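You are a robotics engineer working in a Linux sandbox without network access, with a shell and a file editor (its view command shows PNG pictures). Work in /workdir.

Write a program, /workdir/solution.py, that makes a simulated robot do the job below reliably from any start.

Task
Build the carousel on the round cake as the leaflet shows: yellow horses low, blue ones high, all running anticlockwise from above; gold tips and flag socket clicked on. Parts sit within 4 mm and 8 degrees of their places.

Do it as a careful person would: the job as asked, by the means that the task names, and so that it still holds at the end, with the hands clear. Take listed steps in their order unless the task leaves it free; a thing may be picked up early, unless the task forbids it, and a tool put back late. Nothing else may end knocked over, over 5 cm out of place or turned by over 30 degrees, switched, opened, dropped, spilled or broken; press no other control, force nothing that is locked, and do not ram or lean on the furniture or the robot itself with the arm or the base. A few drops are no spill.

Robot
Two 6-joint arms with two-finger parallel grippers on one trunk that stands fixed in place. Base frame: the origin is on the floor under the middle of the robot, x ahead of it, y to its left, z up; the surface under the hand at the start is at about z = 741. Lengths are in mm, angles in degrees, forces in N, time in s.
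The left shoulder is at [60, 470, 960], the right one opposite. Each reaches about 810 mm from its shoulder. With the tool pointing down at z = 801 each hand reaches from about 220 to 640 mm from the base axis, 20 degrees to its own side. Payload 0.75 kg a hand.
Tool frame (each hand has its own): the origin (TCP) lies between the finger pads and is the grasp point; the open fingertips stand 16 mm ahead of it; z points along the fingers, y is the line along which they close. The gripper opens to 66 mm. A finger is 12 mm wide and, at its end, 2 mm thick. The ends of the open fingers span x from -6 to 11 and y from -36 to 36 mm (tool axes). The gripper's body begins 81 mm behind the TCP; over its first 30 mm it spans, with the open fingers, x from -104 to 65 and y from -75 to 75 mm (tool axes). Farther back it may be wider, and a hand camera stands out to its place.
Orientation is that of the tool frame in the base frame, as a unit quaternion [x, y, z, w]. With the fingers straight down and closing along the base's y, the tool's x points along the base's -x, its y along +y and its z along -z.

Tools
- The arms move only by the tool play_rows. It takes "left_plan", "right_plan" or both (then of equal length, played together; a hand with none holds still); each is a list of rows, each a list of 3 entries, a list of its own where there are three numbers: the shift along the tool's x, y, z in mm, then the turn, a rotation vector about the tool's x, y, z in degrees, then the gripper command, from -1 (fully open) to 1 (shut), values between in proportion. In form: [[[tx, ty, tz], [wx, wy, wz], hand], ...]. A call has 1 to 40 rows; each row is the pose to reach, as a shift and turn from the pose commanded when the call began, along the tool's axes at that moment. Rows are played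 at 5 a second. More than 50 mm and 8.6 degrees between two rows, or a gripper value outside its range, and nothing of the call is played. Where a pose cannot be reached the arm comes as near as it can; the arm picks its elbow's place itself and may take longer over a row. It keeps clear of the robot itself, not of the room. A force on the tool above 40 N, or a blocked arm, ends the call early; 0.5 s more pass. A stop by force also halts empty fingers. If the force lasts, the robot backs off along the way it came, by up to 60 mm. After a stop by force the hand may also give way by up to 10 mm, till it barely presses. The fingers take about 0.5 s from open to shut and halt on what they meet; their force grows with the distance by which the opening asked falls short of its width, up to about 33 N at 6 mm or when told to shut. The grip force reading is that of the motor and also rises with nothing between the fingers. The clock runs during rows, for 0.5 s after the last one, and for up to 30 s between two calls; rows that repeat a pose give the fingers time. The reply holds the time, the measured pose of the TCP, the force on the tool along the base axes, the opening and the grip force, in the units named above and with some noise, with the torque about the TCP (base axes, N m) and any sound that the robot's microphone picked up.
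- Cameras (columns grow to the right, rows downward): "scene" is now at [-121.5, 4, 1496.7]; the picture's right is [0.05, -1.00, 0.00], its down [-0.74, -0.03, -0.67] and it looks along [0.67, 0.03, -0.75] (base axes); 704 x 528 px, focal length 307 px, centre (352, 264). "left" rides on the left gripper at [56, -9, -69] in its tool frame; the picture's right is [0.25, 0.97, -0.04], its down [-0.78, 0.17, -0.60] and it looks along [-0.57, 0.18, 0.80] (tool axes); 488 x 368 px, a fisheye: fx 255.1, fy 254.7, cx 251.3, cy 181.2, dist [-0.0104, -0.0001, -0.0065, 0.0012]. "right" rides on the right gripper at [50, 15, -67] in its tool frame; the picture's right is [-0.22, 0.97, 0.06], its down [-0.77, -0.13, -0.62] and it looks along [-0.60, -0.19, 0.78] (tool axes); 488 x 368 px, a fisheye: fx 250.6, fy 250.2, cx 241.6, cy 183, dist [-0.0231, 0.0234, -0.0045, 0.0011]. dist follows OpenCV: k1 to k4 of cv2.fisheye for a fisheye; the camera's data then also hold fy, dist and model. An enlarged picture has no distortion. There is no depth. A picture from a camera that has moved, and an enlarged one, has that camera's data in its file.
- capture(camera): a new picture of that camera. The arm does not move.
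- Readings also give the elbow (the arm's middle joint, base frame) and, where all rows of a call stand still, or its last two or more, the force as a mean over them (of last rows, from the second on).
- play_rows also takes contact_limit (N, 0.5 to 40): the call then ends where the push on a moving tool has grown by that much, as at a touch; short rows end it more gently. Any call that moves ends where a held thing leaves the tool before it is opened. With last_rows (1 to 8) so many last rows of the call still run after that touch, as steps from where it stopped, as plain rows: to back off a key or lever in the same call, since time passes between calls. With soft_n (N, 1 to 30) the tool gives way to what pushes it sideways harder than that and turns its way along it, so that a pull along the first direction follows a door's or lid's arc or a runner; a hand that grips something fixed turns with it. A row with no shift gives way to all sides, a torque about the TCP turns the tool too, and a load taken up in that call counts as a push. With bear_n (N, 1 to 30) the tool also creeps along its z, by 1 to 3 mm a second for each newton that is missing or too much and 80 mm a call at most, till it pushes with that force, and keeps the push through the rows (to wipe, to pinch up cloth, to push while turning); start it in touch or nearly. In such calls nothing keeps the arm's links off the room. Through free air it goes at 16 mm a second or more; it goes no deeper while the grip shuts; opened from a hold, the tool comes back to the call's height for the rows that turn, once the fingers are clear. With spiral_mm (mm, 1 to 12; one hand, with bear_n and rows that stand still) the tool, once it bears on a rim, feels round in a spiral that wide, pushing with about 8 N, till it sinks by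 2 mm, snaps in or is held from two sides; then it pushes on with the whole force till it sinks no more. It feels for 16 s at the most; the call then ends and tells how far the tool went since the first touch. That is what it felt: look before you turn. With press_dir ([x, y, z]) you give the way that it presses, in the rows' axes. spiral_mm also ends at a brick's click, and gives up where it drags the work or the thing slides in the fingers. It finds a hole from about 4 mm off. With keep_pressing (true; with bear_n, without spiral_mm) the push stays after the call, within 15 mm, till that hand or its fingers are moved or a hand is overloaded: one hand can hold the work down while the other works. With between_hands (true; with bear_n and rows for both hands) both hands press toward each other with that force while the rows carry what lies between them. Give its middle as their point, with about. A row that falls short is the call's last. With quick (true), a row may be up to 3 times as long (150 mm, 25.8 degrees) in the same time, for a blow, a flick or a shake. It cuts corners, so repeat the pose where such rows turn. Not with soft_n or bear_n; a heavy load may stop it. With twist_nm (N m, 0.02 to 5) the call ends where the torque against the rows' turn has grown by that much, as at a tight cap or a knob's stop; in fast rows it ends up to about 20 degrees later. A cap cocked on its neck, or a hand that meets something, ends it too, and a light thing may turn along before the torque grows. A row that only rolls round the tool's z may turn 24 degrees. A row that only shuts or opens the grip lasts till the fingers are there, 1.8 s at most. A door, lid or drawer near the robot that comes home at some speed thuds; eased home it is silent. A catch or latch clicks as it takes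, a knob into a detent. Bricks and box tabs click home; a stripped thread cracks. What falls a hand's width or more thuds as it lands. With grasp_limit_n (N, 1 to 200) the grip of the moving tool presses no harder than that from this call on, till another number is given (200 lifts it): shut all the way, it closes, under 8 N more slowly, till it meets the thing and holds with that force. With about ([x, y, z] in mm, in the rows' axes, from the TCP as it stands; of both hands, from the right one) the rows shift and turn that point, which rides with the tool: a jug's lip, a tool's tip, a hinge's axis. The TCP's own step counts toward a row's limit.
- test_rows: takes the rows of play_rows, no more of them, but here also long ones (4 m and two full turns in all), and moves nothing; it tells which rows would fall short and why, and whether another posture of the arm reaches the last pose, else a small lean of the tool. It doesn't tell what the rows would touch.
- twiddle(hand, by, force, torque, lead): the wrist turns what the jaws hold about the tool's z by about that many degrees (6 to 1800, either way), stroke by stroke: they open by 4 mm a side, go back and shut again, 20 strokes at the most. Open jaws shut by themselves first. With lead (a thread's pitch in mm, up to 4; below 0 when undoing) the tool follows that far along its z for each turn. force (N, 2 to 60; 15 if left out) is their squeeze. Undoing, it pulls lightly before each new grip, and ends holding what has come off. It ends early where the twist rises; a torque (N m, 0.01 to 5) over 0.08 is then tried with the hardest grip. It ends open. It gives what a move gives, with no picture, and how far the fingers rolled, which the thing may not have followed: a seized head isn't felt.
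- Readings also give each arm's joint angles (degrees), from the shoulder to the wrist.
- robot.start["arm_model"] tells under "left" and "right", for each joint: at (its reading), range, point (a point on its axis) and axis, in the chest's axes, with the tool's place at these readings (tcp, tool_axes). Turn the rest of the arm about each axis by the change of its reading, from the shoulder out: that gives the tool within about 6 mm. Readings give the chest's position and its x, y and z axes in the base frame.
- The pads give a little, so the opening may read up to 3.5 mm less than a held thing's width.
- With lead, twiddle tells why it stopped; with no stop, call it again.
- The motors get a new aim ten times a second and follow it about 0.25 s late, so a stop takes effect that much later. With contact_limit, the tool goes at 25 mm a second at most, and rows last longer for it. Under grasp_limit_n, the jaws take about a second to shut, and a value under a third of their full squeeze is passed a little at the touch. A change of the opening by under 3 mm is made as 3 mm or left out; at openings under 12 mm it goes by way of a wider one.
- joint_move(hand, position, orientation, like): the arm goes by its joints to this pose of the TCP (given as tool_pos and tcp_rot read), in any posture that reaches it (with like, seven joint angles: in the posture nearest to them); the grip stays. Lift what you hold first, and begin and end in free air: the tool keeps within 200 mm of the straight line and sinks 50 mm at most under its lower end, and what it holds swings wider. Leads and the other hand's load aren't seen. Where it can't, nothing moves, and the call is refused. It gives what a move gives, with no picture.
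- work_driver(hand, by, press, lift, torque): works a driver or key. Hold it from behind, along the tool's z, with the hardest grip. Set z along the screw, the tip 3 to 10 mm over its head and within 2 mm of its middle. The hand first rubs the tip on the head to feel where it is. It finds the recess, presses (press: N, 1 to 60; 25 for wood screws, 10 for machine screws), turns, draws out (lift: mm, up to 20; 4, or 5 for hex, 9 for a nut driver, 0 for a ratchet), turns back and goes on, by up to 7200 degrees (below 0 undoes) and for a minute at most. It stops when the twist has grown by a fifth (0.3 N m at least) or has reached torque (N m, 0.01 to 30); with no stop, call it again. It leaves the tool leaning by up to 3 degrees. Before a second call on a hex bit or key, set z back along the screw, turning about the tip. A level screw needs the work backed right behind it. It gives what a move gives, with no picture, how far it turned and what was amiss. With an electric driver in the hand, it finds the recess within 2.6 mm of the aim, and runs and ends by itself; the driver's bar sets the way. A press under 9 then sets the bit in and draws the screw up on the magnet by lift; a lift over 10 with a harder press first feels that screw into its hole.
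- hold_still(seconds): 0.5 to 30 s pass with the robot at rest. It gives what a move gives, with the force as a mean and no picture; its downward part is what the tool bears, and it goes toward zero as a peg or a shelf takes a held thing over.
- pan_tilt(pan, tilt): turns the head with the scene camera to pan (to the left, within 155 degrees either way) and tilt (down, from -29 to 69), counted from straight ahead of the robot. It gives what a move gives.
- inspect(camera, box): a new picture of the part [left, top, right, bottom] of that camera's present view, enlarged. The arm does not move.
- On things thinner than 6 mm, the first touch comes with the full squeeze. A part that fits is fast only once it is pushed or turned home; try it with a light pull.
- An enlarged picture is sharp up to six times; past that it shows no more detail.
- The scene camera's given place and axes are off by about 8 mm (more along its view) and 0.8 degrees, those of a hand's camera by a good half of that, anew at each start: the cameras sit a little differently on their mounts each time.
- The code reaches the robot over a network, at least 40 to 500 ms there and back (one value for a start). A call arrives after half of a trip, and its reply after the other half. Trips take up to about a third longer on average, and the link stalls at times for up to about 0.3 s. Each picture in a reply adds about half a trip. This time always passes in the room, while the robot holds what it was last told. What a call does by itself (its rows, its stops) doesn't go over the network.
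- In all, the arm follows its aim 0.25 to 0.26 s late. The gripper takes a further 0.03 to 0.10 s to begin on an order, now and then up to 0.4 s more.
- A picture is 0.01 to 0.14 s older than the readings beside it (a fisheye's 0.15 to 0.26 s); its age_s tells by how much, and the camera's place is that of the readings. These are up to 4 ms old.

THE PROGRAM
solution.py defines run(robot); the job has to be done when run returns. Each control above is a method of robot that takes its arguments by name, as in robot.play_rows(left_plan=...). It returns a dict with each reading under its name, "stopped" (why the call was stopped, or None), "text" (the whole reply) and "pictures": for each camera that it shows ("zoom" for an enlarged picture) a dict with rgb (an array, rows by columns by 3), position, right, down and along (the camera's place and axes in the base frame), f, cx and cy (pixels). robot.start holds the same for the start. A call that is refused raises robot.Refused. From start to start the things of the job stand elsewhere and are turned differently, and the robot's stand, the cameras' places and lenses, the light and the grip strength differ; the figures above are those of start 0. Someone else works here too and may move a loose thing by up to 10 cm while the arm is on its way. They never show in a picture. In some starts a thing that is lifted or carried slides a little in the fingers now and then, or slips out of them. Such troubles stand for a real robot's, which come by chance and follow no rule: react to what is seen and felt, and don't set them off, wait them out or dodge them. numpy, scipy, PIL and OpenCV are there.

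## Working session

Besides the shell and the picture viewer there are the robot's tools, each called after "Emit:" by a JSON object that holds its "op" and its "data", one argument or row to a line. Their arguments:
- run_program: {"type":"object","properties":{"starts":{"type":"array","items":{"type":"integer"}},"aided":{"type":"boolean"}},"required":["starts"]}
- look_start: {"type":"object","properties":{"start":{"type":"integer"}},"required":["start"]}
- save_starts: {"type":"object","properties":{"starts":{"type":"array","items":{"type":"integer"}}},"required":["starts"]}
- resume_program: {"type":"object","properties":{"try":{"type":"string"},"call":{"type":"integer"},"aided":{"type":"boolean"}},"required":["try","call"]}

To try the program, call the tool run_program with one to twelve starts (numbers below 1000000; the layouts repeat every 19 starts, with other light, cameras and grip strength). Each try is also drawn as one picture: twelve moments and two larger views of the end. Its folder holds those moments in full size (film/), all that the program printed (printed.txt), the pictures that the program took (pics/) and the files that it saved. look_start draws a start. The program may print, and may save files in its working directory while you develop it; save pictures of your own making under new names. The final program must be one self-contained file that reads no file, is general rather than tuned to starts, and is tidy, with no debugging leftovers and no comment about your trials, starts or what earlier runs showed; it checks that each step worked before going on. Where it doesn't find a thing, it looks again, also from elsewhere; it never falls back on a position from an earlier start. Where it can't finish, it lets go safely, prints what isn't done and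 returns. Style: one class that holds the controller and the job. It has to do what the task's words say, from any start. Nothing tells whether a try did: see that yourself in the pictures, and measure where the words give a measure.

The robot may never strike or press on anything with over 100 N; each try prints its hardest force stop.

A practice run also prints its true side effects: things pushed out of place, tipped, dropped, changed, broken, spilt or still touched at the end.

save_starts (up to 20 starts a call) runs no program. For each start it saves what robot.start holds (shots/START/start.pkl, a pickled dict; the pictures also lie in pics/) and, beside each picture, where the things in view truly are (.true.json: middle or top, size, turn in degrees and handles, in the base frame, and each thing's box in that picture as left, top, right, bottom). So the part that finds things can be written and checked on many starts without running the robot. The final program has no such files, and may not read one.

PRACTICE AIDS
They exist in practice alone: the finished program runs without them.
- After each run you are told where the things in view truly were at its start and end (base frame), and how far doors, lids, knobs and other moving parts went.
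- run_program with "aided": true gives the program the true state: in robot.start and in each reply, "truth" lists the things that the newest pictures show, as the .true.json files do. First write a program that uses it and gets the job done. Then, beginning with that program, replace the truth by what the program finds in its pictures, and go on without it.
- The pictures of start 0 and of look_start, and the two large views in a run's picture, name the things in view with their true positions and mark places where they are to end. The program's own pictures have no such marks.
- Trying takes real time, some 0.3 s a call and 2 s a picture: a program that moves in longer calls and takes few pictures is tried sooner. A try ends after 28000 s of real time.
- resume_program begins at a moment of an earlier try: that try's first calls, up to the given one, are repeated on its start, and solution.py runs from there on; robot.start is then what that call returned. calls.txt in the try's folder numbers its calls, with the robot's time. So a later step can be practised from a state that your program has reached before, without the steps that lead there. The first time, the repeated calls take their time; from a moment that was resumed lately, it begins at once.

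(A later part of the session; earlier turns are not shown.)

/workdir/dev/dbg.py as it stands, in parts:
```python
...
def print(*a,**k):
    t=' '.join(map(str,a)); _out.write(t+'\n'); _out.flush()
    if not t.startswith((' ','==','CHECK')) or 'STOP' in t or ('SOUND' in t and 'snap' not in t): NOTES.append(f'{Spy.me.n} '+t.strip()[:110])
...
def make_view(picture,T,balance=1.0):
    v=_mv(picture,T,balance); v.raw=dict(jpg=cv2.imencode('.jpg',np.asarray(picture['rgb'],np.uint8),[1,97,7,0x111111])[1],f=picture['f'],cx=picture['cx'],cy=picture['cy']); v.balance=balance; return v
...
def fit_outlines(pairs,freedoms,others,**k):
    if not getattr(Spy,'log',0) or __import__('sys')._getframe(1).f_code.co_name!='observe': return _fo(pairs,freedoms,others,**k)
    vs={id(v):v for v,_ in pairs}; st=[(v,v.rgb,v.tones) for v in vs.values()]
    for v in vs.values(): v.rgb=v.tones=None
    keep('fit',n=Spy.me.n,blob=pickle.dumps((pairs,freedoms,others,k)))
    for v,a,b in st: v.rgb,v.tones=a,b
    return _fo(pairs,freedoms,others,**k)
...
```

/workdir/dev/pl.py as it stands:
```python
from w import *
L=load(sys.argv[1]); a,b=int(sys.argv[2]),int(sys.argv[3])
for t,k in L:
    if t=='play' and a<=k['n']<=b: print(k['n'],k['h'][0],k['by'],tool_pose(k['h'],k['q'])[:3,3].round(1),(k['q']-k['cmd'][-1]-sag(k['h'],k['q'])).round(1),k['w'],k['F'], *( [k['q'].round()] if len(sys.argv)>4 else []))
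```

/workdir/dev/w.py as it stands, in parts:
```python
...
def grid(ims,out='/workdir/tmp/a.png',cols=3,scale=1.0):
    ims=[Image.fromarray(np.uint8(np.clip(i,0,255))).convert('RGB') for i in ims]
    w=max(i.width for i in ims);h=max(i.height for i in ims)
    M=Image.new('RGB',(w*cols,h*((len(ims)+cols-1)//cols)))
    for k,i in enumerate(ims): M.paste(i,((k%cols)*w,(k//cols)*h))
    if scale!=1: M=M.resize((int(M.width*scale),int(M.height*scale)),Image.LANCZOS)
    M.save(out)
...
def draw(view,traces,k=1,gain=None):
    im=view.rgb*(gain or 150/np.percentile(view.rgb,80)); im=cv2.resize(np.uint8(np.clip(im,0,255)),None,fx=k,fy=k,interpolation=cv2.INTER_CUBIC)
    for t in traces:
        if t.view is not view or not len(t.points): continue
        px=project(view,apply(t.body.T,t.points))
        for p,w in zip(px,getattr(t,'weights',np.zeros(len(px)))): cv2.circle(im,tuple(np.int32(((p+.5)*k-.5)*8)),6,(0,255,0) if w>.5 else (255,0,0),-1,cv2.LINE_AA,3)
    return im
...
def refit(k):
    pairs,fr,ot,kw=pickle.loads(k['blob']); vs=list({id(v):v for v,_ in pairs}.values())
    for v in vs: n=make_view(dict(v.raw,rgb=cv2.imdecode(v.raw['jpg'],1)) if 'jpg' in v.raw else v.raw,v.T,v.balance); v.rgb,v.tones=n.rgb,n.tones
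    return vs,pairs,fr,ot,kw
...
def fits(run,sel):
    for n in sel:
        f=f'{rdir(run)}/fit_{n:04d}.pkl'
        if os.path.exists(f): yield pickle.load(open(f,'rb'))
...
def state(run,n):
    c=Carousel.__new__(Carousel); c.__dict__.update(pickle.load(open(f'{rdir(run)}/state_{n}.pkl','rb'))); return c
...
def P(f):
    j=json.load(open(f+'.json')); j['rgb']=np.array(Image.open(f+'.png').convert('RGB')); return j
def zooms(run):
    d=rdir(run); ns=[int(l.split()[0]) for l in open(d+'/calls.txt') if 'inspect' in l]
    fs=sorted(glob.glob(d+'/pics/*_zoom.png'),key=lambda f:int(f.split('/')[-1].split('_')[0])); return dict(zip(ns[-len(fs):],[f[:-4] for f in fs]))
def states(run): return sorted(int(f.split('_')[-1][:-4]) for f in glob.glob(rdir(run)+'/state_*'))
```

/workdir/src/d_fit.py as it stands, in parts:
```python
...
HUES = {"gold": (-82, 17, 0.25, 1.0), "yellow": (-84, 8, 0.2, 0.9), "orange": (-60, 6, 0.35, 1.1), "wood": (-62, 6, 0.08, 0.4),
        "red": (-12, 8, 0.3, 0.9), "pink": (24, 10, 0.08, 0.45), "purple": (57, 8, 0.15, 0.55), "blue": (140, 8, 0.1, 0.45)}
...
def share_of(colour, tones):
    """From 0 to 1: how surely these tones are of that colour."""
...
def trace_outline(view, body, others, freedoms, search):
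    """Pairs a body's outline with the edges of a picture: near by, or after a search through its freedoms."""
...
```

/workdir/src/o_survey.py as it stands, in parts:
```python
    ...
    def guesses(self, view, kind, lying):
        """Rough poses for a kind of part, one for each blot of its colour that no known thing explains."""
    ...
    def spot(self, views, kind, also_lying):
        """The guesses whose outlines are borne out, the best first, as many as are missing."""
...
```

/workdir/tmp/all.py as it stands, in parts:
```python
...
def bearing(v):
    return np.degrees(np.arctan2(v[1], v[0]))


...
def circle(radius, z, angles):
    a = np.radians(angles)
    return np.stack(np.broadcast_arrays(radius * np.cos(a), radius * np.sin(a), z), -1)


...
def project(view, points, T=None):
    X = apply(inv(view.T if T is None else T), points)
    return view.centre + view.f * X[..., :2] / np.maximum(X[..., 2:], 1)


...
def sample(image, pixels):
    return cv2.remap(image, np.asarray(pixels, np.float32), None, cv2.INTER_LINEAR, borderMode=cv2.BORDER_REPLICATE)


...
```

```bash
cd /workdir/dev; grep -v '^ mount\|^ calib' ../runs/031_start117/debug.txt | cut -c1-150 | sed 's/  */ /g' | head -50; python pl.py 117 116 152 | cut -c1-120;  python pl.py 43 534 542 | cut -c1-120
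```

```text
CHECKPOINT ready 105 162.3
== 112 column right cost 1.5 tilt 38 at [ 368. -214. 751.] cpu 0.8
 p 115 [ 368.3 -213.2 751.4] [-0.3 -0. 0.1 -0. 0. -0. ] [0.94]
 p 119 [ 368.7 -213.6 751.6] [-0.5 0.2 -1. 0. 0.1 -0. ] [0.95]
 STOP 122 stopped in row 8 (right hand): the held thing left the tool; the commanded pose is now the measured one
column: stopped in row 8 (right hand): the held thing left the tool; the commanded pose is now the measured one
UNSEEN 128 7.0 [0.7 0. 0.1 0.3 0.4 0.3] [0.48]
column: the column could not be made out over its place
UNSEEN 144 7.0 [ 2.3 -0.2 0.4 2.8 1.2 -1.9] [0.42]
UNSEEN 148 7.0 [ 2.3 -0.2 0.4 2.8 1.2 -1.9] [0.22]
 SOUND 151 heard: thud
 down 152 [ 399. -137. 794.]
lose socket [ 359. -274. 772.] survey
spot socket [ 362. -290. 772.] up 1.0 like 0.64 q 1.00
== 158 column right cost 2.0 tilt 55 at [ 525. -144. 760.] cpu 0.5
 p 162 [ 527.1 -144.3 760.1] [-0.9 0.2 -0.6 0. 0.1 0. ] [0.57]
 p 167 [ 527. -144.5 760.1] [-0.8 0.3 -0.5 0. 0. 0. ] [0.62]
column: the fingers did not close on the column
== 177 column right cost 2.2 tilt 50 at [ 529. -144. 760.] cpu 0.4
 p 181 [ 529.8 -144.4 760.1] [-0.4 0.2 0.5 0. -0. 0. ] [0.6]
 p 186 [ 530.3 -144. 760.1] [-0.6 0.1 1.3 0. -0.1 0. ] [0.58]
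column: the fingers did not close on the column
== 196 column right cost 2.2 tilt 60 at [ 531. -153. 760.] cpu 0.4
 p 200 [ 532. -148.6 760.1] [-0.3 1.3 0.3 0.1 -0. 0. ] [0.58]
 p 205 [ 532.2 -148.8 760.1] [-0.3 1.3 0.4 0.1 -0.1 0. ] [0.64]
column: the fingers did not close on the column
== 218 column right cost 2.6 tilt 66 at [ 531. -154. 760.] cpu 0.4
 p 222 [ 531.4 -153.9 760.1] [-0.1 0.2 -0.3 0. -0. 0. ] [0.57]
 p 227 [ 532. -153.9 760.1] [-0.4 0.2 0.8 0. -0.2 0. ] [0.64]
column: the fingers did not close on the column
== 238 column right cost 3.4 tilt 44 at [ 532. -152. 760.] cpu 0.4
 p 242 [ 532.2 -152.3 760.1] [-0.1 0.1 0.7 -0. -0.1 0. ] [0.61]
 p 247 [ 532.4 -152.4 760. ] [-0.2 0.1 1.2 -0. -0.1 0. ] [0.61]
column: the fingers did not close on the column
lose tip [ 319. -203. 771.] survey
spot tip [ 317. -210. 772.] up 1.0 like -0.12 q 1.00
== 261 column right cost 3.4 tilt 60 at [ 532. -156. 760.] cpu 0.4
 p 265 [ 532.5 -156.5 760. ] [-0.2 0.2 0.1 0. -0. 0. ] [0.56]
 p 270 [ 532.2 -156.1 760. ] [-0.1 0.1 0.4 0. -0.1 0. ] [0.59]
column: the fingers did not close on the column
== 284 column right cost 4.0 tilt 55 at [ 533. -154. 760.] cpu 0.4
 p 288 [ 533.1 -154.5 760. ] [-0.2 0.2 0.4 0. -0.1 0. ] [0.57]
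 p 293 [ 533.4 -154.2 760. ] [-0.3 0.1 1.4 0. -0.2 0. ] [0.59]
column: the fingers did not close on the column
Giving up: the column could not be fitted.
Not done: a column is not fitted; a pole is not fitted; a pole is not fitted; a pole is not fitted; a pole is not fitted; a tall spacer is not fitted;
 JUDGE 
DONE 0 546.5
116 r open_to [ 366.5 -204.6  917.6] [-0.1 -0.3 -0.3 -0.3  0.1  0.3] 38.5 [2.1, 1.6, 3.8]
117 r step [ 369.3 -206.2  899.1] [-0.  -0.6 -0.4 -0.1 -0.  -0.4] 38.5 [0.6, 1.3, 4.0]
118 r step [ 367.8 -205.6  879.2] [-0.2 -0.4 -0.5  0.1  0.4 -0.2] 38.5 [0.2, 0.3, 3.7]
120 r step [ 368.5 -204.7  875.3] [-0.3 -0.5 -0.6  0.5  0.2 -0.7] 38.5 [1.0, -0.1, 3.4]
121 r open_to [ 369.  -204.2  875.6] [-0.1 -0.5 -0.4 -0.4  0.2 -0.1] 26.8 [0.7, -0.3, 3.2]
123 r glide [ 242.8 -470.5 1121.6] [-1.  -0.4 -0.6  0.8 -0.2 -1. ] 7.0 [3.8, -1.4, 4.4]
129 l glide [367.9  80.5 891.9] [ 0.6 -1.  -0.9 -1.  -0.   1.8] 65.8 [0.8, -1.4, 2.6]
130 r glide [430.7  20.  966.9] [ 0.4 -1.5  0.3 -0.2 -1.   0.5] 7.0 [-4.0, -3.7, 3.4]
137 l glide [ 246.4  471.6 1121.4] [ 0.7  0.6 -0.  -0.2 -0.4  0.5] 65.8 [1.3, -2.5, -3.3]
139 r glide [ 242.4 -470.6 1117.6] [-0.5  0.  -0.1  0.3 -0.1 -0.4] 7.0 [5.2, -0.4, 4.8]
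145 r glide [ 394.1 -124.1  809.8] [-0.3 -0.4 -0.6  0.2  0.1  0.1] 7.0 [0.7, 2.2, 3.3]
149 r step [ 394.7 -123.8  789.4] [ 0.  -0.6  0.3  0.3  0.4 -0.5] 7.0 [-3.0, -6.2, 3.7]
150 r step [ 394.1 -125.1  778.2] [ 0.  -0.5  0.3 -0.1  0.3  0.5] 7.0 [-2.9, -5.7, 2.8]
151 r open_to [ 393.6 -124.3  777.7] [ 0.  -0.5  0.3 -0.1  0.1  0.5] 38.0 [-2.3, -3.3, 2.4]
152 r step [ 392.9 -125.6  791.4] [-0.   0.6 -0.5  0.2  0.  -0.1] 38.0 [4.9, 6.8, -8.2]
535 r open_to [375.2 -82.6 814.2] [-0.3 -0.6  0.1 -0.1  0.3  0.4] 23.8 [-7.4, -4.9, 4.8]
536 r step [375.5 -81.6 793.3] [-0.3 -0.7  0.3 -0.1  0.2  0.3] 23.8 [-6.8, -5.2, 3.3]
537 r step [375.4 -81.6 773.3] [-0.2 -0.5  0.3  0.3  0.2  0.1] 23.8 [-4.2, -4.3, 5.6]
539 r step [374.8 -83.6 767.7] [ 0.2 -0.5 -0.2 -0.1  0.4  0.2] 23.8 [-2.7, 0.2, 4.2]
540 r open_to [375.  -83.6 767.5] [ 0.2 -0.5 -0.2 -0.1  0.3  0.2] 11.8 [-4.3, -1.4, 4.3]
542 r glide [ 241.1 -472.2 1121.3] [-1.6 -0.6 -0.4  1.4 -0.5 -1.8] 0.0 [4.4, 0.7, 4.0]
```

View /workdir/runs/031_start117/film.png

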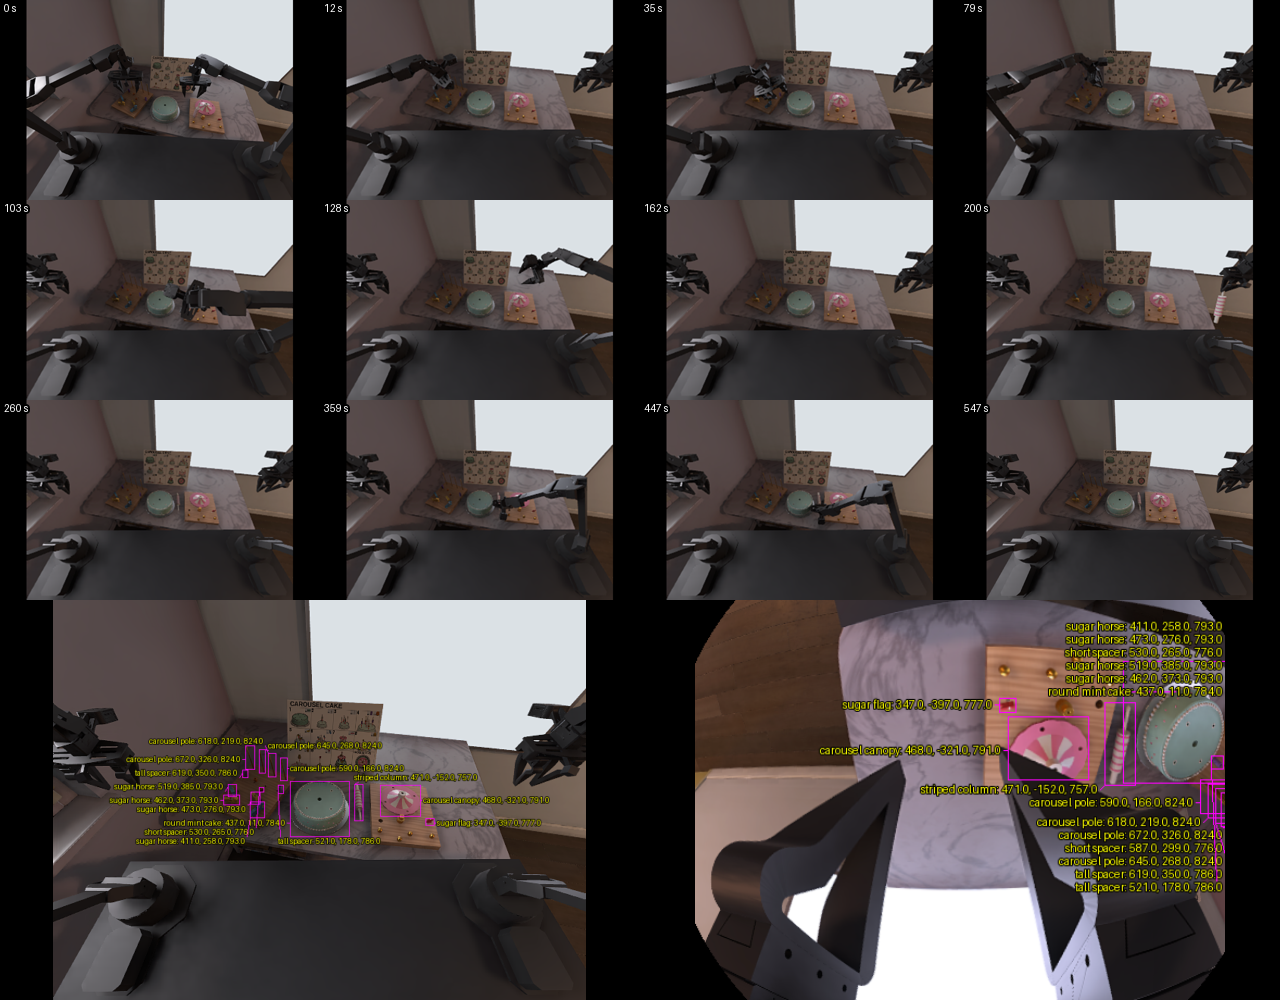

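```bash
cd /workdir/dev; cat > k9.py <<'E'
from w import *
ims=[]
def show(run,n,kind,lying=False,arm=None):
    c=state(run,[s for s in states(run) if s<n][-1]); Z=zooms(run); n=min(z for z in Z if z>=n); p=P(Z[n])
    v=make_view(p,c.scene_camera,c.balance['scene']); c.parts=[q for q in c.parts if q.kind!=kind or q.seated]
    colour = next((piece.colour for piece in c.shapes[kind] if piece.colour in HUES), "pink")
    print(run,n,c.balance['scene'],[(g.T[:3,3].round(),round(g.likeness,2)) for g in c.guesses(v,kind,lying)])
    f=c.spot([v],kind,lying); print([(g.T[:3,3].round(),round(g.likeness,2),round(g.quality,2)) for g in f])
    ims.append(draw(v,[trace_outline(v,g,[],[],False) for g in f],gain=1 if run==43 else None)); ims.append(np.dstack([share_of(colour,v.tones)*255]*3)); return c,v
if __name__=='__main__':
    print(states(43))
    c,v=show(43,[s for s in states(43) if s<790][-2]+7,'canopy')
    t=sample(v.tones,project(v,circle(68,775,np.arange(0,360,40)[None])+[608,-285,0]))[0]; print(t.T,bearing(t.T))
    show(117,158,'column',True)
    for k in fits(117,[162,167]):
        vs,pairs,fr,ot,kw=refit(k); tr=fit_outlines(pairs,fr,ot,**kw)[0]; ims.append(draw(vs[0],tr))
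    grid(ims,cols=3,scale=.7)
E
python k9.py
```

```text
[105, 173, 227, 268, 314, 352, 387, 426, 464, 501, 597, 635, 673, 711, 726, 1258, 1300, 1347, 1422, 1460, 1503, 1539, 1554]
43 720 [1.01 1.   0.98] []
[]
[[ 0.12 -0.02 -0.   -0.02 -0.03 -0.14 -0.12 -0.02 -0.  ]
 [-0.24  0.02  0.    0.02 -0.12 -0.01 -0.01 -0.    0.04]
 [ 4.22  5.09  5.03  5.12  4.76  4.94  4.81  5.    5.13]] [ -63.16  134.62  151.93  143.47 -105.23 -176.51 -175.07 -174.49   94.73]
117 158 [0.94 1.   1.02] []
[]
```

View /workdir/tmp/a.png

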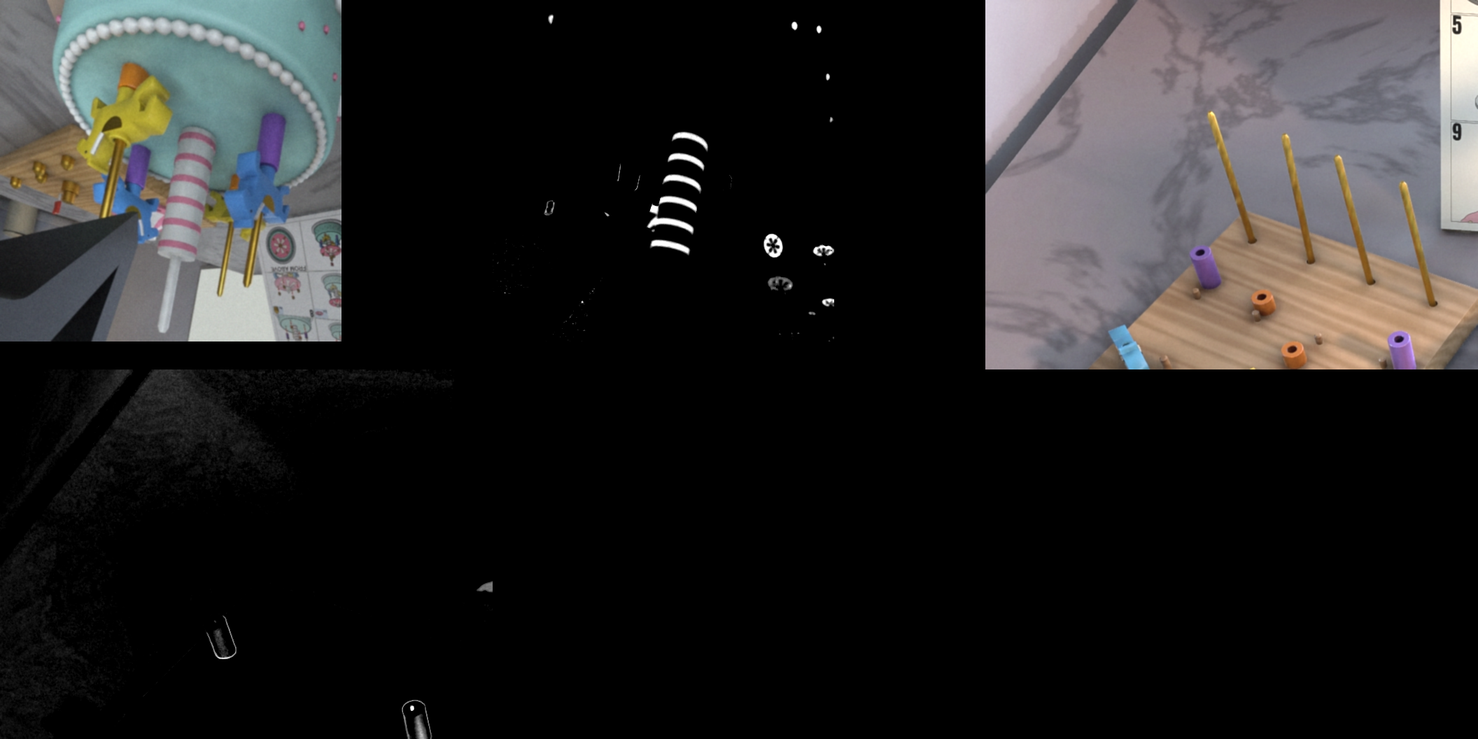

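```bash
cd /workdir/dev; ls ../runs | tail -12 | paste -s; ls ../runs/031_start117 | paste -s | cut -c1-400; sed -n '150,163p' ../runs/031_start117/calls.txt | cut -d' ' -f1,4 | paste -s;  sed -n '724,734p' ../runs/031_start43/calls.txt | cut -d' ' -f1,4 | paste -s; du -sh ../runs/031*; ls ../runs/031_start43 | grep -c fit; ls -la ../runs/031_start43/state_105.pkl; ls ../runs/031_start43/ | grep fit | tail -1
```

```text
028_start44	028_start45	028_start47	028_start48	031_start105	031_start117	031_start131	031_start43	031_start44	031_start45	031_start46	031_start49
calls.txt	debug.txt	film	film.png	fit_0115.pkl	fit_0119.pkl	fit_0126.pkl	fit_0127.pkl	fit_0128.pkl	fit_0133.pkl	fit_0136.pkl	fit_0142.pkl	fit_0143.pkl	fit_0144.pkl	fit_0146.pkl	fit_0147.pkl	fit_0148.pkl	fit_0161.pkl	fit_0166.pkl	fit_0180.pkl	fit_0185.pkl	fit_0199.pkl	fit_0204.pkl	fit_0221.pkl	fit_0226.pkl	fit_0241.pkl	fit_0246.pkl	fit_0264.pkl	fit_0269.pkl	fit_0287.pkl	fit_0292.pkl	log.pkl	notes.t
150 play_rows	151 play_rows	152 play_rows	153 play_rows	154 joint_move	155 inspect	156 inspect	157 inspect	158 inspect	159 play_rows	160 play_rows	161 inspect	162 inspect	163 play_rows
724 joint_move	725 play_rows	726 joint_move	727 inspect	728 inspect	729 inspect	730 inspect	731 inspect	732 inspect	733 inspect	734 inspect
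418M	../runs/031_start105
58M	../runs/031_start117
377M	../runs/031_start131
483M	../runs/031_start43
269M	../runs/031_start44
393M	../runs/031_start45
391M	../runs/031_start46
390M	../runs/031_start49
183
-rw-r--r-- 1 agent agent 8540513 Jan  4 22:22 ../runs/031_start43/state_105.pkl
fit_1550.pkl
```

```bash
cd /workdir/dev; sed -i "s/\[s for s in states(43) if s<790\]\[-2\]+7/729/; s/show(117,158/show(117,157/; s/\[162,167\]/[161,166]/; /print(states/d" k9.py; python k9.py
```

```text
43 729 [1.01 1.   0.98] []
[]
[[0.09 0.08 0.16 0.18 0.21 0.19 0.11 0.11 0.13]
 [0.06 0.05 0.13 0.15 0.18 0.16 0.07 0.07 0.1 ]
 [5.53 5.52 5.51 5.5  5.49 5.49 5.52 5.52 5.51]] [32.   31.58 38.3  39.1  39.74 39.3  34.24 34.42 36.44]
117 157 [0.94 1.   1.02] [(array([ 487., -215.,  786.]), 0.65)]
[]
```

View /workdir/tmp/a.png

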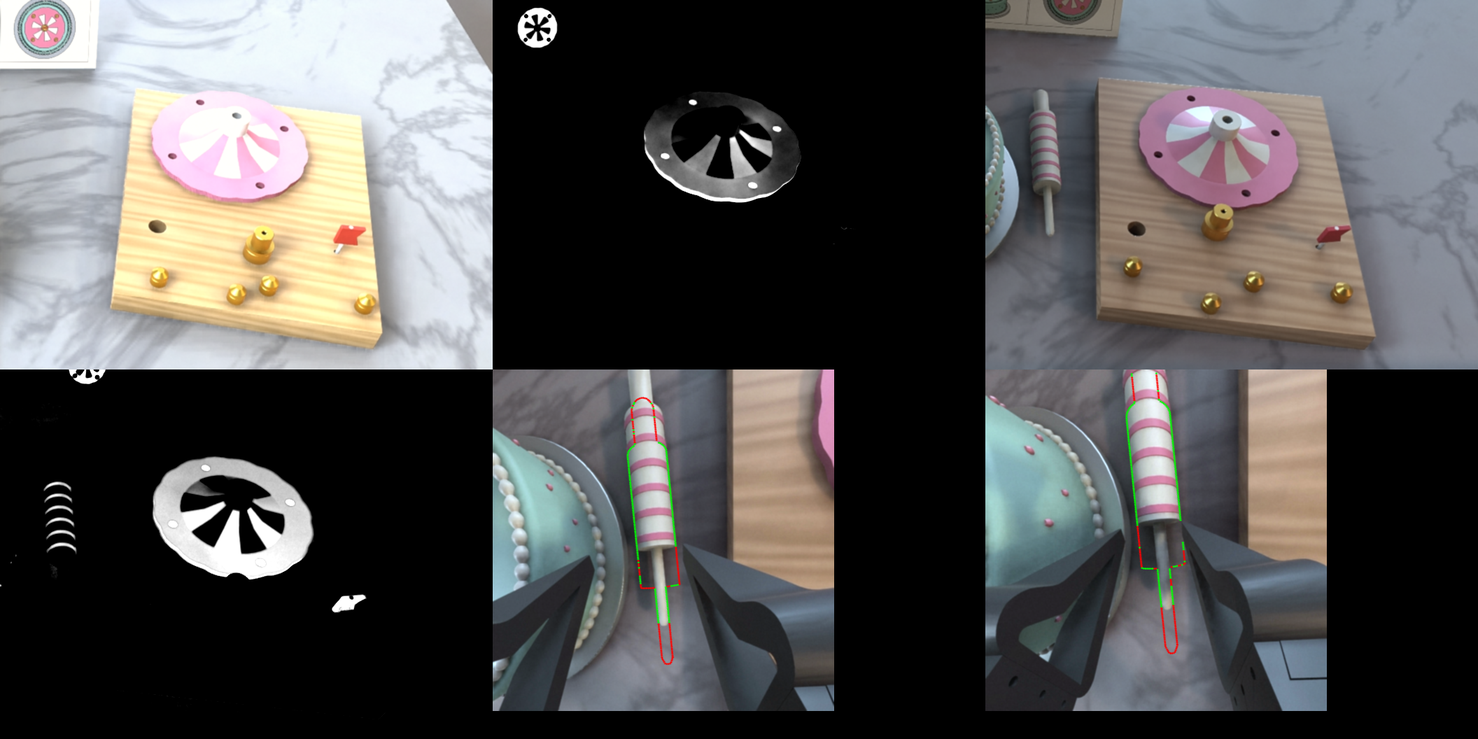

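```bash
cd /workdir/dev; cat > hy.py <<'E'
# horse yaws: own estimate and truth at placement, estimates at the reviews, truth at the end
import sys,re,glob
for d in sorted(sum([glob.glob(f'/workdir/runs/{p}_start*') for p in sys.argv[1:]],[])):
    L=open(d+'/debug.txt').read().splitlines(); kind=None; ends=[]; revs=[]; J=''
    for l in L:
        if l.startswith('=='): kind=l
        if l.startswith('  end') and 'horse' in kind: v=re.findall(r'-?\d+\.\d*',l); ends.append((float(v[5]),float(v[11]) if len(v)>11 else None))
        if re.match('(  rev|BAD) .* horse',l): revs.append(float(re.findall(r'-?\d+\.\d*',l)[5]))
        if 'JUDGE' in l: J=re.findall(r'hors[^|]* y(-?\d+)',l)
    print(d[14:],[e[0] for e in ends],[e[1] and round(e[1]%90) for e in ends],revs[:4],revs[-4:],' '.join(J))
E
python hy.py 028 031; grep -B7 -A8 'stuck' ../runs/031_start105/debug.txt | cut -c1-120| sed 's/  */ /g'; python pl.py 105 604 610 | cut -c1-120;  grep -B7 -A2 'stuck' ../runs/031_start43/debug.txt | cut -c1-120| sed 's/  */ /g';python pl.py 43 1203 1209 | cut -c1-120; grep -B3 -A4 'free way' ../runs/031_start4[39]/debug.txt -h| cut -c1-120| sed 's/  */ /g'
```

```text
028_start42 [-0.4, 0.7, 0.4, -0.2] [33, 31, 32, 31] [1.2, -0.1, 0.2, 0.1] [4.2, -1.9, 3.8, 2.3] -1 3 1 5
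028_start43 [] [] [] [] 
028_start44 [] [] [] [] 
028_start45 [-1.5, 0.6, 0.7, 0.0] [53, 54, 54, 55] [-1.4, 0.1, -0.0, 0.1] [-1.4, 0.1, -0.0, 0.1] 1 5 -1 3
028_start47 [0.1, -0.1, -1.5, -0.2] [82, 82, 81, 82] [0.3, -0.0, -1.2, 0.1] [-3.0, -0.3, 2.2, 4.1] 0 1 -1 4
028_start48 [0.2, 0.1, 0.3, 0.1] [41, 41, 41, 41] [0.6, 0.1, 0.0, 0.1] [0.2, 0.3, -1.9, 1.4] -1 1 0 1
031_start105 [-0.2, -0.1, -0.1, 0.9] [40, 40, 41, 42] [0.3, -0.1, -0.2, 0.9] [-1.9, -0.6, -0.9, 2.3] -3 2 -1 0
031_start117 [] [] [] [] 
031_start131 [-2.3, -0.3, 0.4, -0.4] [14, 15, 15, 16] [-1.8, -0.7, -0.5, -0.5] [-3.2, -0.9, 5.4, -4.2] -3 5 -1 -4
031_start43 [0.2, -0.1, -0.1, -0.0] [74, 73, 73, 74] [1.1, -0.1, 0.0, 0.1] [-2.0, -1.1, -1.3, 1.0] 0 2 0 -1
031_start44 [] [] [] [] 
031_start45 [0.0, 0.7, -0.6, -0.2] [55, 54, 53, 54] [0.2, 0.2, -0.8, -0.2] [1.1, -0.1, -4.7, -8.9] 0 -5 1 -2
031_start46 [0.1, 0.1, -0.3, -1.4] [42, 42, 42, 41] [0.6, 0.6, 0.3, -1.4] [0.1, 0.4, -2.5, -2.3] 0 -2 0 -2
031_start49 [0.2, 1.1, 0.2, -0.2] [33, 33, 33, 32] [0.5, 1.0, 0.3, -0.4] [-0.5, 0.9, 0.9, -0.5] 0 -1 0 1
 j 587 [ 1.2 -4.2 -0.1] [-1.3 1. ] [0.8 1. 0. 1. ] [ 0.5 -0. -0.4 -0.6 0. -0.4]
 j 590 [-0.3 -0. 6.9] [-0.6 0.3] [0.8 1. 0. 1. ] [ 0.5 -0.1 -0.5 -0.5 0.1 -0.4]
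 j 594 [ 1.6 -0.4 3.8] [-0.7 0.5] [0.8 1. 0. 1. ] [ 0.5 -0. -0.5 -0.6 0.1 -0.4]
 j 597 [ 6.6 -2.8 -4.1] [-1. 0.6] [0.8 1. 0. 1. ] [ 0.5 -0. -0.5 -0.6 0.1 -0.4]
 j 600 [ 1.8 -0.7 8.1] [-0.6 0.3] [0.8 1. 0. 1. ] [ 0.5 -0. -0.5 -0.6 0.1 -0.4]
 j 604 [0.5 0.9 4.3] [-0.7 0.3] [0.8 1. 0. 1. ] [ 0.6 -0.1 -0.5 -0.5 0.1 -0.3]
 j 607 [-0.6 2.4 -6.1] [-0.7 0.4] [0.8 1. 0. 1. ] [ 0.5 -0.1 -0.5 -0.5 0.2 -0.3]
yellow horse: the yellow horse stuck on its way down
 took 615 11.9 [ 0.7 -0.1 -0.5 -0.7 -0.6 -0.2] [0.83]
 j 619 [ 2. 0.4 17.3] [-0.1 0.5] [0.8 1. 0. 1. ] [ 0.5 -0. -0.5 -0.6 -0.1 -0.3]
 j 624 [-0.7 -1.1 3.5] [-0.1 0.7] [0.8 1. 0. 1. ] [ 0.5 -0. -0.5 -0.5 0.1 -0.2]
 j 629 [0.1 0.3 6.4] [-0. 0.4] [0.8 1. 0. 1. ] [ 0.5 -0.1 -0.5 -0.5 0.1 -0.3]
 j 632 [-0.1 -1.6 -1. ] [-1. 1.3] [0.8 1. 0. 1. ] [ 0.5 -0. -0.5 -0.5 0.1 -0.2]
 j 635 [1.2 0.2 8. ] [-0.4 0.6] [0.8 1. 0. 1. ] [ 0.5 -0.1 -0.5 -0.5 0.1 -0.2]
 j 639 [ 0.1 -0. 2.5] [-0.5 0.4] [0.8 1. 0. 1. ] [ 0.5 -0.1 -0.5 -0.5 0.1 -0.2]
 j 642 [-1.1 -1.9 -1.3] [-1.1 1.5] [0.8 1. 0. 1. ] [ 0.5 -0. -0.5 -0.6 0.1 -0.3]
--
 j 663 [ 0.2 -4.1 0.3] [-1.1 1.6] [0.8 1. 0. 1. ] [ 0.5 -0. -0.5 -0.6 -0.1 -0.3]
 j 666 [ 1.4 -0.8 8.4] [-0.2 0.5] [0.8 1. 0. 1. ] [ 0.5 -0. -0.5 -0.6 -0.2 -0.3]
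 j 671 [ 1.1 -0.1 6. ] [-0.2 0.5] [0.8 1. 0. 1. ] [ 0.5 -0.1 -0.5 -0.6 -0.1 -0.3]
 j 674 [ 1.1 -2.1 -4.3] [-0.6 1. ] [0.8 0.9 0. 1. ] [ 0.5 -0. -0.5 -0.6 -0. -0.3]
 j 677 [0.6 0.6 7.5] [-0. 0.4] [0.8 1. 0. 1. ] [ 0.5 -0.1 -0.5 -0.6 -0.2 -0.3]
 j 682 [-0.1 1.6 5.4] [-0.1 0.3] [0.8 1. 0. 1. ] [ 0.5 -0. -0.5 -0.6 -0.2 -0.3]
 j 685 [-0.1 0.8 -5.4] [-0.6 0.3] [0.8 0.9 0. 1. ] [ 0.5 -0. -0.5 -0.6 -0. -0.3]
yellow horse: the yellow horse stuck on its way down
 took 693 11.9 [ 0.6 -0.1 -0.8 -0.6 -0.1 -0.8] [0.84]
 j 697 [ 0.3 -0.8 17.2] [-0.5 -0.2] [0.8 1. 0. 1. ] [ 0.5 -0.1 -0.5 -0.5 -0.3 -0.2]
 j 700 [-0.3 -0.9 5.1] [-0.3 -0. ] [0.8 1. 0. 1. ] [ 0.4 -0. -0.5 -0.5 -0.2 -0.2]
 j 703 [-0. 0.2 3.4] [-0.7 0.1] [0.8 1. 0. 1. ] [ 0.4 -0. -0.6 -0.5 -0.1 -0.2]
 j 706 [-0.5 -2.8 0.6] [-1.2 0.9] [0.8 1. 0. 1. ] [ 0.5 -0.1 -0.5 -0.5 -0.1 -0.2]
 j 709 [3.2 0.1 8.8] [-0.6 0.4] [0.8 1. 0. 1. ] [ 0.4 -0. -0.5 -0.5 -0.1 -0.2]
 j 712 [-0.2 -0.9 4.4] [-0.7 0.4] [0.8 1. 0. 1. ] [ 0.4 -0.1 -0.5 -0.5 -0.1 -0.2]
 j 716 [-0.6 -0.1 4.1] [-0.5 0.1] [0.8 1. 0. 1. ] [ 0.4 -0.1 -0.5 -0.5 -0.1 -0.2]
 j 719 [0.3 0.3 2.5] [-1.2 0.8] [0.8 1. 0. 1. ] [ 0.5 -0.1 -0.5 -0.5 -0.2 -0.2]
 j 722 [ 1.2 -2.9 7.8] [-0.7 0.4] [0.8 1. 0. 1. ] [ 0.4 -0.1 -0.5 -0.5 -0.1 -0.3]
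 j 725 [-1.2 -1.4 4.3] [-0.4 0.5] [0.8 1. 0. 1. ] [ 0.4 -0.1 -0.5 -0.5 -0.2 -0.3]
 j 728 [-0.7 -0.4 4.5] [-0.4 0.6] [0.8 1. 0. 1. ] [ 0.4 -0.1 -0.5 -0.5 -0.1 -0.2]
 j 731 [-1. -0.1 -5.8] [-0.6 0.4] [0.8 1. 0. 1. ] [ 0.5 -0.1 -0.6 -0.4 -0.1 -0.1]
yellow horse: the yellow horse stuck on its way down
 took 739 11.9 [ 0.9 -0. -1.1 -0.9 -2.4 -0.9] [0.85]
 took 741 11.9 [ 0.5 0.1 -0.6 -0.9 -2.6 -0.5] [0.8]
 down 745 [329. 137. 807.]
== 751 yellow horse left cost 2.3 tilt 60 at [329. 140. 750.] cpu 0.6
 p 754 [329.5 140.7 749.9] [-0.3 -0.1 1.8 -0. 0.1 -0. ] [1.]
 p 758 [329.4 140.8 749.9] [-0.3 -0.2 2.1 -0. 0.1 -0. ] [0.93]
 took 762 12.1 [-0.4 -0.2 -0.6 -1. 0.3 -0.1] [0.97]
 j 766 [-1.9 5.9 17.6] [-0.1 0.3] [0.9 0.9 1. 1. ] [-0.5 0. -0.3 -0.8 0.1 -0.3]
605 l step [553.6  99.2 956.3] [-0.1 -0.8 -0.2  0.1 -0.2 -0.3] 11.9 [-2.4, 1.5, 2.0]
608 l step [557.5  94.8 943.1] [ 0.4 -1.4 -0.5  0.  -0.8 -0.3] 11.9 [2.9, -1.3, 7.4]
609 l step [558.   96.9 971.8] [ 0.   0.7  0.6  0.2 -0.2 -0.1] 11.9 [0.3, -0.1, -6.1]
610 l glide [ 242.6  470.5 1120.7] [-0.4  0.1 -0.4  0.  -0.4 -0.3] 11.9 [4.5, -2.3, 4.0]
 took 1176 26.0 [ 1.4 -0.3 1.9 -0. -0.2 0.1] [0.96]
 j 1181 [-1.4 -2.5 11.8] [0.7 0.3] [0.9 0.8 0.7 0. 1. 1. ] [ 1.5 -0.4 2. -0.1 -0.1 0.1]
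 j 1185 [ 0.8 -0.5 1.4] [0.4 0.5] [0.9 0.9 0.6 0. 1. 1. ] [ 1.5 -0.4 2. -0.1 -0.2 0.1]
 j 1192 [-0.2 0.4 4.5] [0.4 0.3] [0.9 0.9 0.6 0. 1. 1. ] [ 1.5 -0.4 2. -0.1 -0.2 0.1]
 j 1196 [ 1. -0.4 -6.8] [0.1 0.1] [1. 0.9 0.6 0. 1. 1. ] [ 1.5 -0.4 2. -0.1 -0.2 0.1]
 j 1200 [ 0.2 -1.4 -28.4] [-0.2 -0.1] [1. 0.9 0.7 0. 1. 1. ] [ 1.5 -0.5 2. -0.1 -0.1 0.1]
 j 1206 [ 2.2 -1.3 -41.5] [-2.9 -0.1] [1. 0.9 0.8 0. 1. 1. ] [ 1.5 -0.8 1.8 1.9 -2.1 -0.2]
canopy: the canopy stuck on its way down
 rev column [ 0.7 -0.2 0.1 -0.1 -0.1 0. ] [1. 1.]
 rev pole [-0.5 -0.5 0.3 -0.2 -0. -0. ] [1. 1.]
1203 r step [460.2  76.2 970.8] [ 0.  -1.1 -0.3 -0.6 -0.5  0.3] 26.0 [1.5, 2.2, 5.0]
1207 r step [459.   79.4 966.7] [ 0.6 -1.4  0.2 -0.4 -0.4  0.2] 26.4 [-8.8, -12.9, 0.6]
1208 r step [ 459.9   77.7 1019.7] [-0.2  0.8  0.6 -0.  -0.3 -0.4] 25.6 [3.1, 2.8, -6.2]
1209 l glide [ 241.2  470.8 1119.2] [ 0.1  0.1 -0.3 -0.1 -0.1  0.7] 65.9 [5.4, -0.7, 5.5]
 p 1379 [ 376.4 -121.7 745.4] [-0.5 0.1 2.1 0.1 -0.1 0. ] [0.98]
 p 1383 [ 376.9 -122.3 745.4] [-0.7 0.3 2.4 0.1 -0.1 0. ] [1.]
 took 1388 14.2 [ 0.7 0.2 0.5 0.5 1.7 -0. ] [1.]
tip: the left arm found no free way
 took 1397 14.2 [ 3.4 0.2 2.6 -0.8 -1. 0.7] [0.99]
 j 1401 [-4.2 -0.4 15.5] [0.7 0.9] [1. 1. 1. 0.9] [ 3.3 0.3 3.1 0.1 -1.9 0.5]
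 j 1408 [0.5 0. 4.7] [0.4 1. ] [0.8 1. 1. 0.9] [ 3.2 0.3 3.2 0.1 -2. 0.8]
 j 1411 [-0.3 -0. -3. ] [0.7 1.1] [0.8 1. 0. 0.8] [ 3.2 0.2 3.1 0.5 -1.6 0.4]
--
 p 702 [314.6 189.1 771.2] [-0.1 -0.1 0.3 -0.1 0. 0. ] [1.]
 p 706 [314.9 189.2 771.3] [-0.2 -0.2 0.1 -0. 0.1 0. ] [1.]
 took 711 11.7 [ 0.4 -0.3 1. -1.3 -0. -0.4] [0.99]
blue horse: the right arm found no free way
 took 718 11.7 [ 0.3 -0.3 1.2 -1.3 0.3 -0.2] [0.97]
 j 722 [-3.1 6. 12. ] [-0.3 0.3] [1. 0.9 1. 1. ] [ 0.2 -0.3 1.2 -1.3 0.2 -0.2]
 j 725 [-0. -0.1 4.4] [-0.4 0.6] [1. 0.9 1. 1. ] [ 0.2 -0.3 1.3 -1.3 0.2 -0.2]
 j 728 [ 0.4 -0.5 -10.8] [-0.4 0.9] [1. 0.9 1. 1. ] [ 0.2 -0.3 1.2 -1.3 0.1 -0.1]
```

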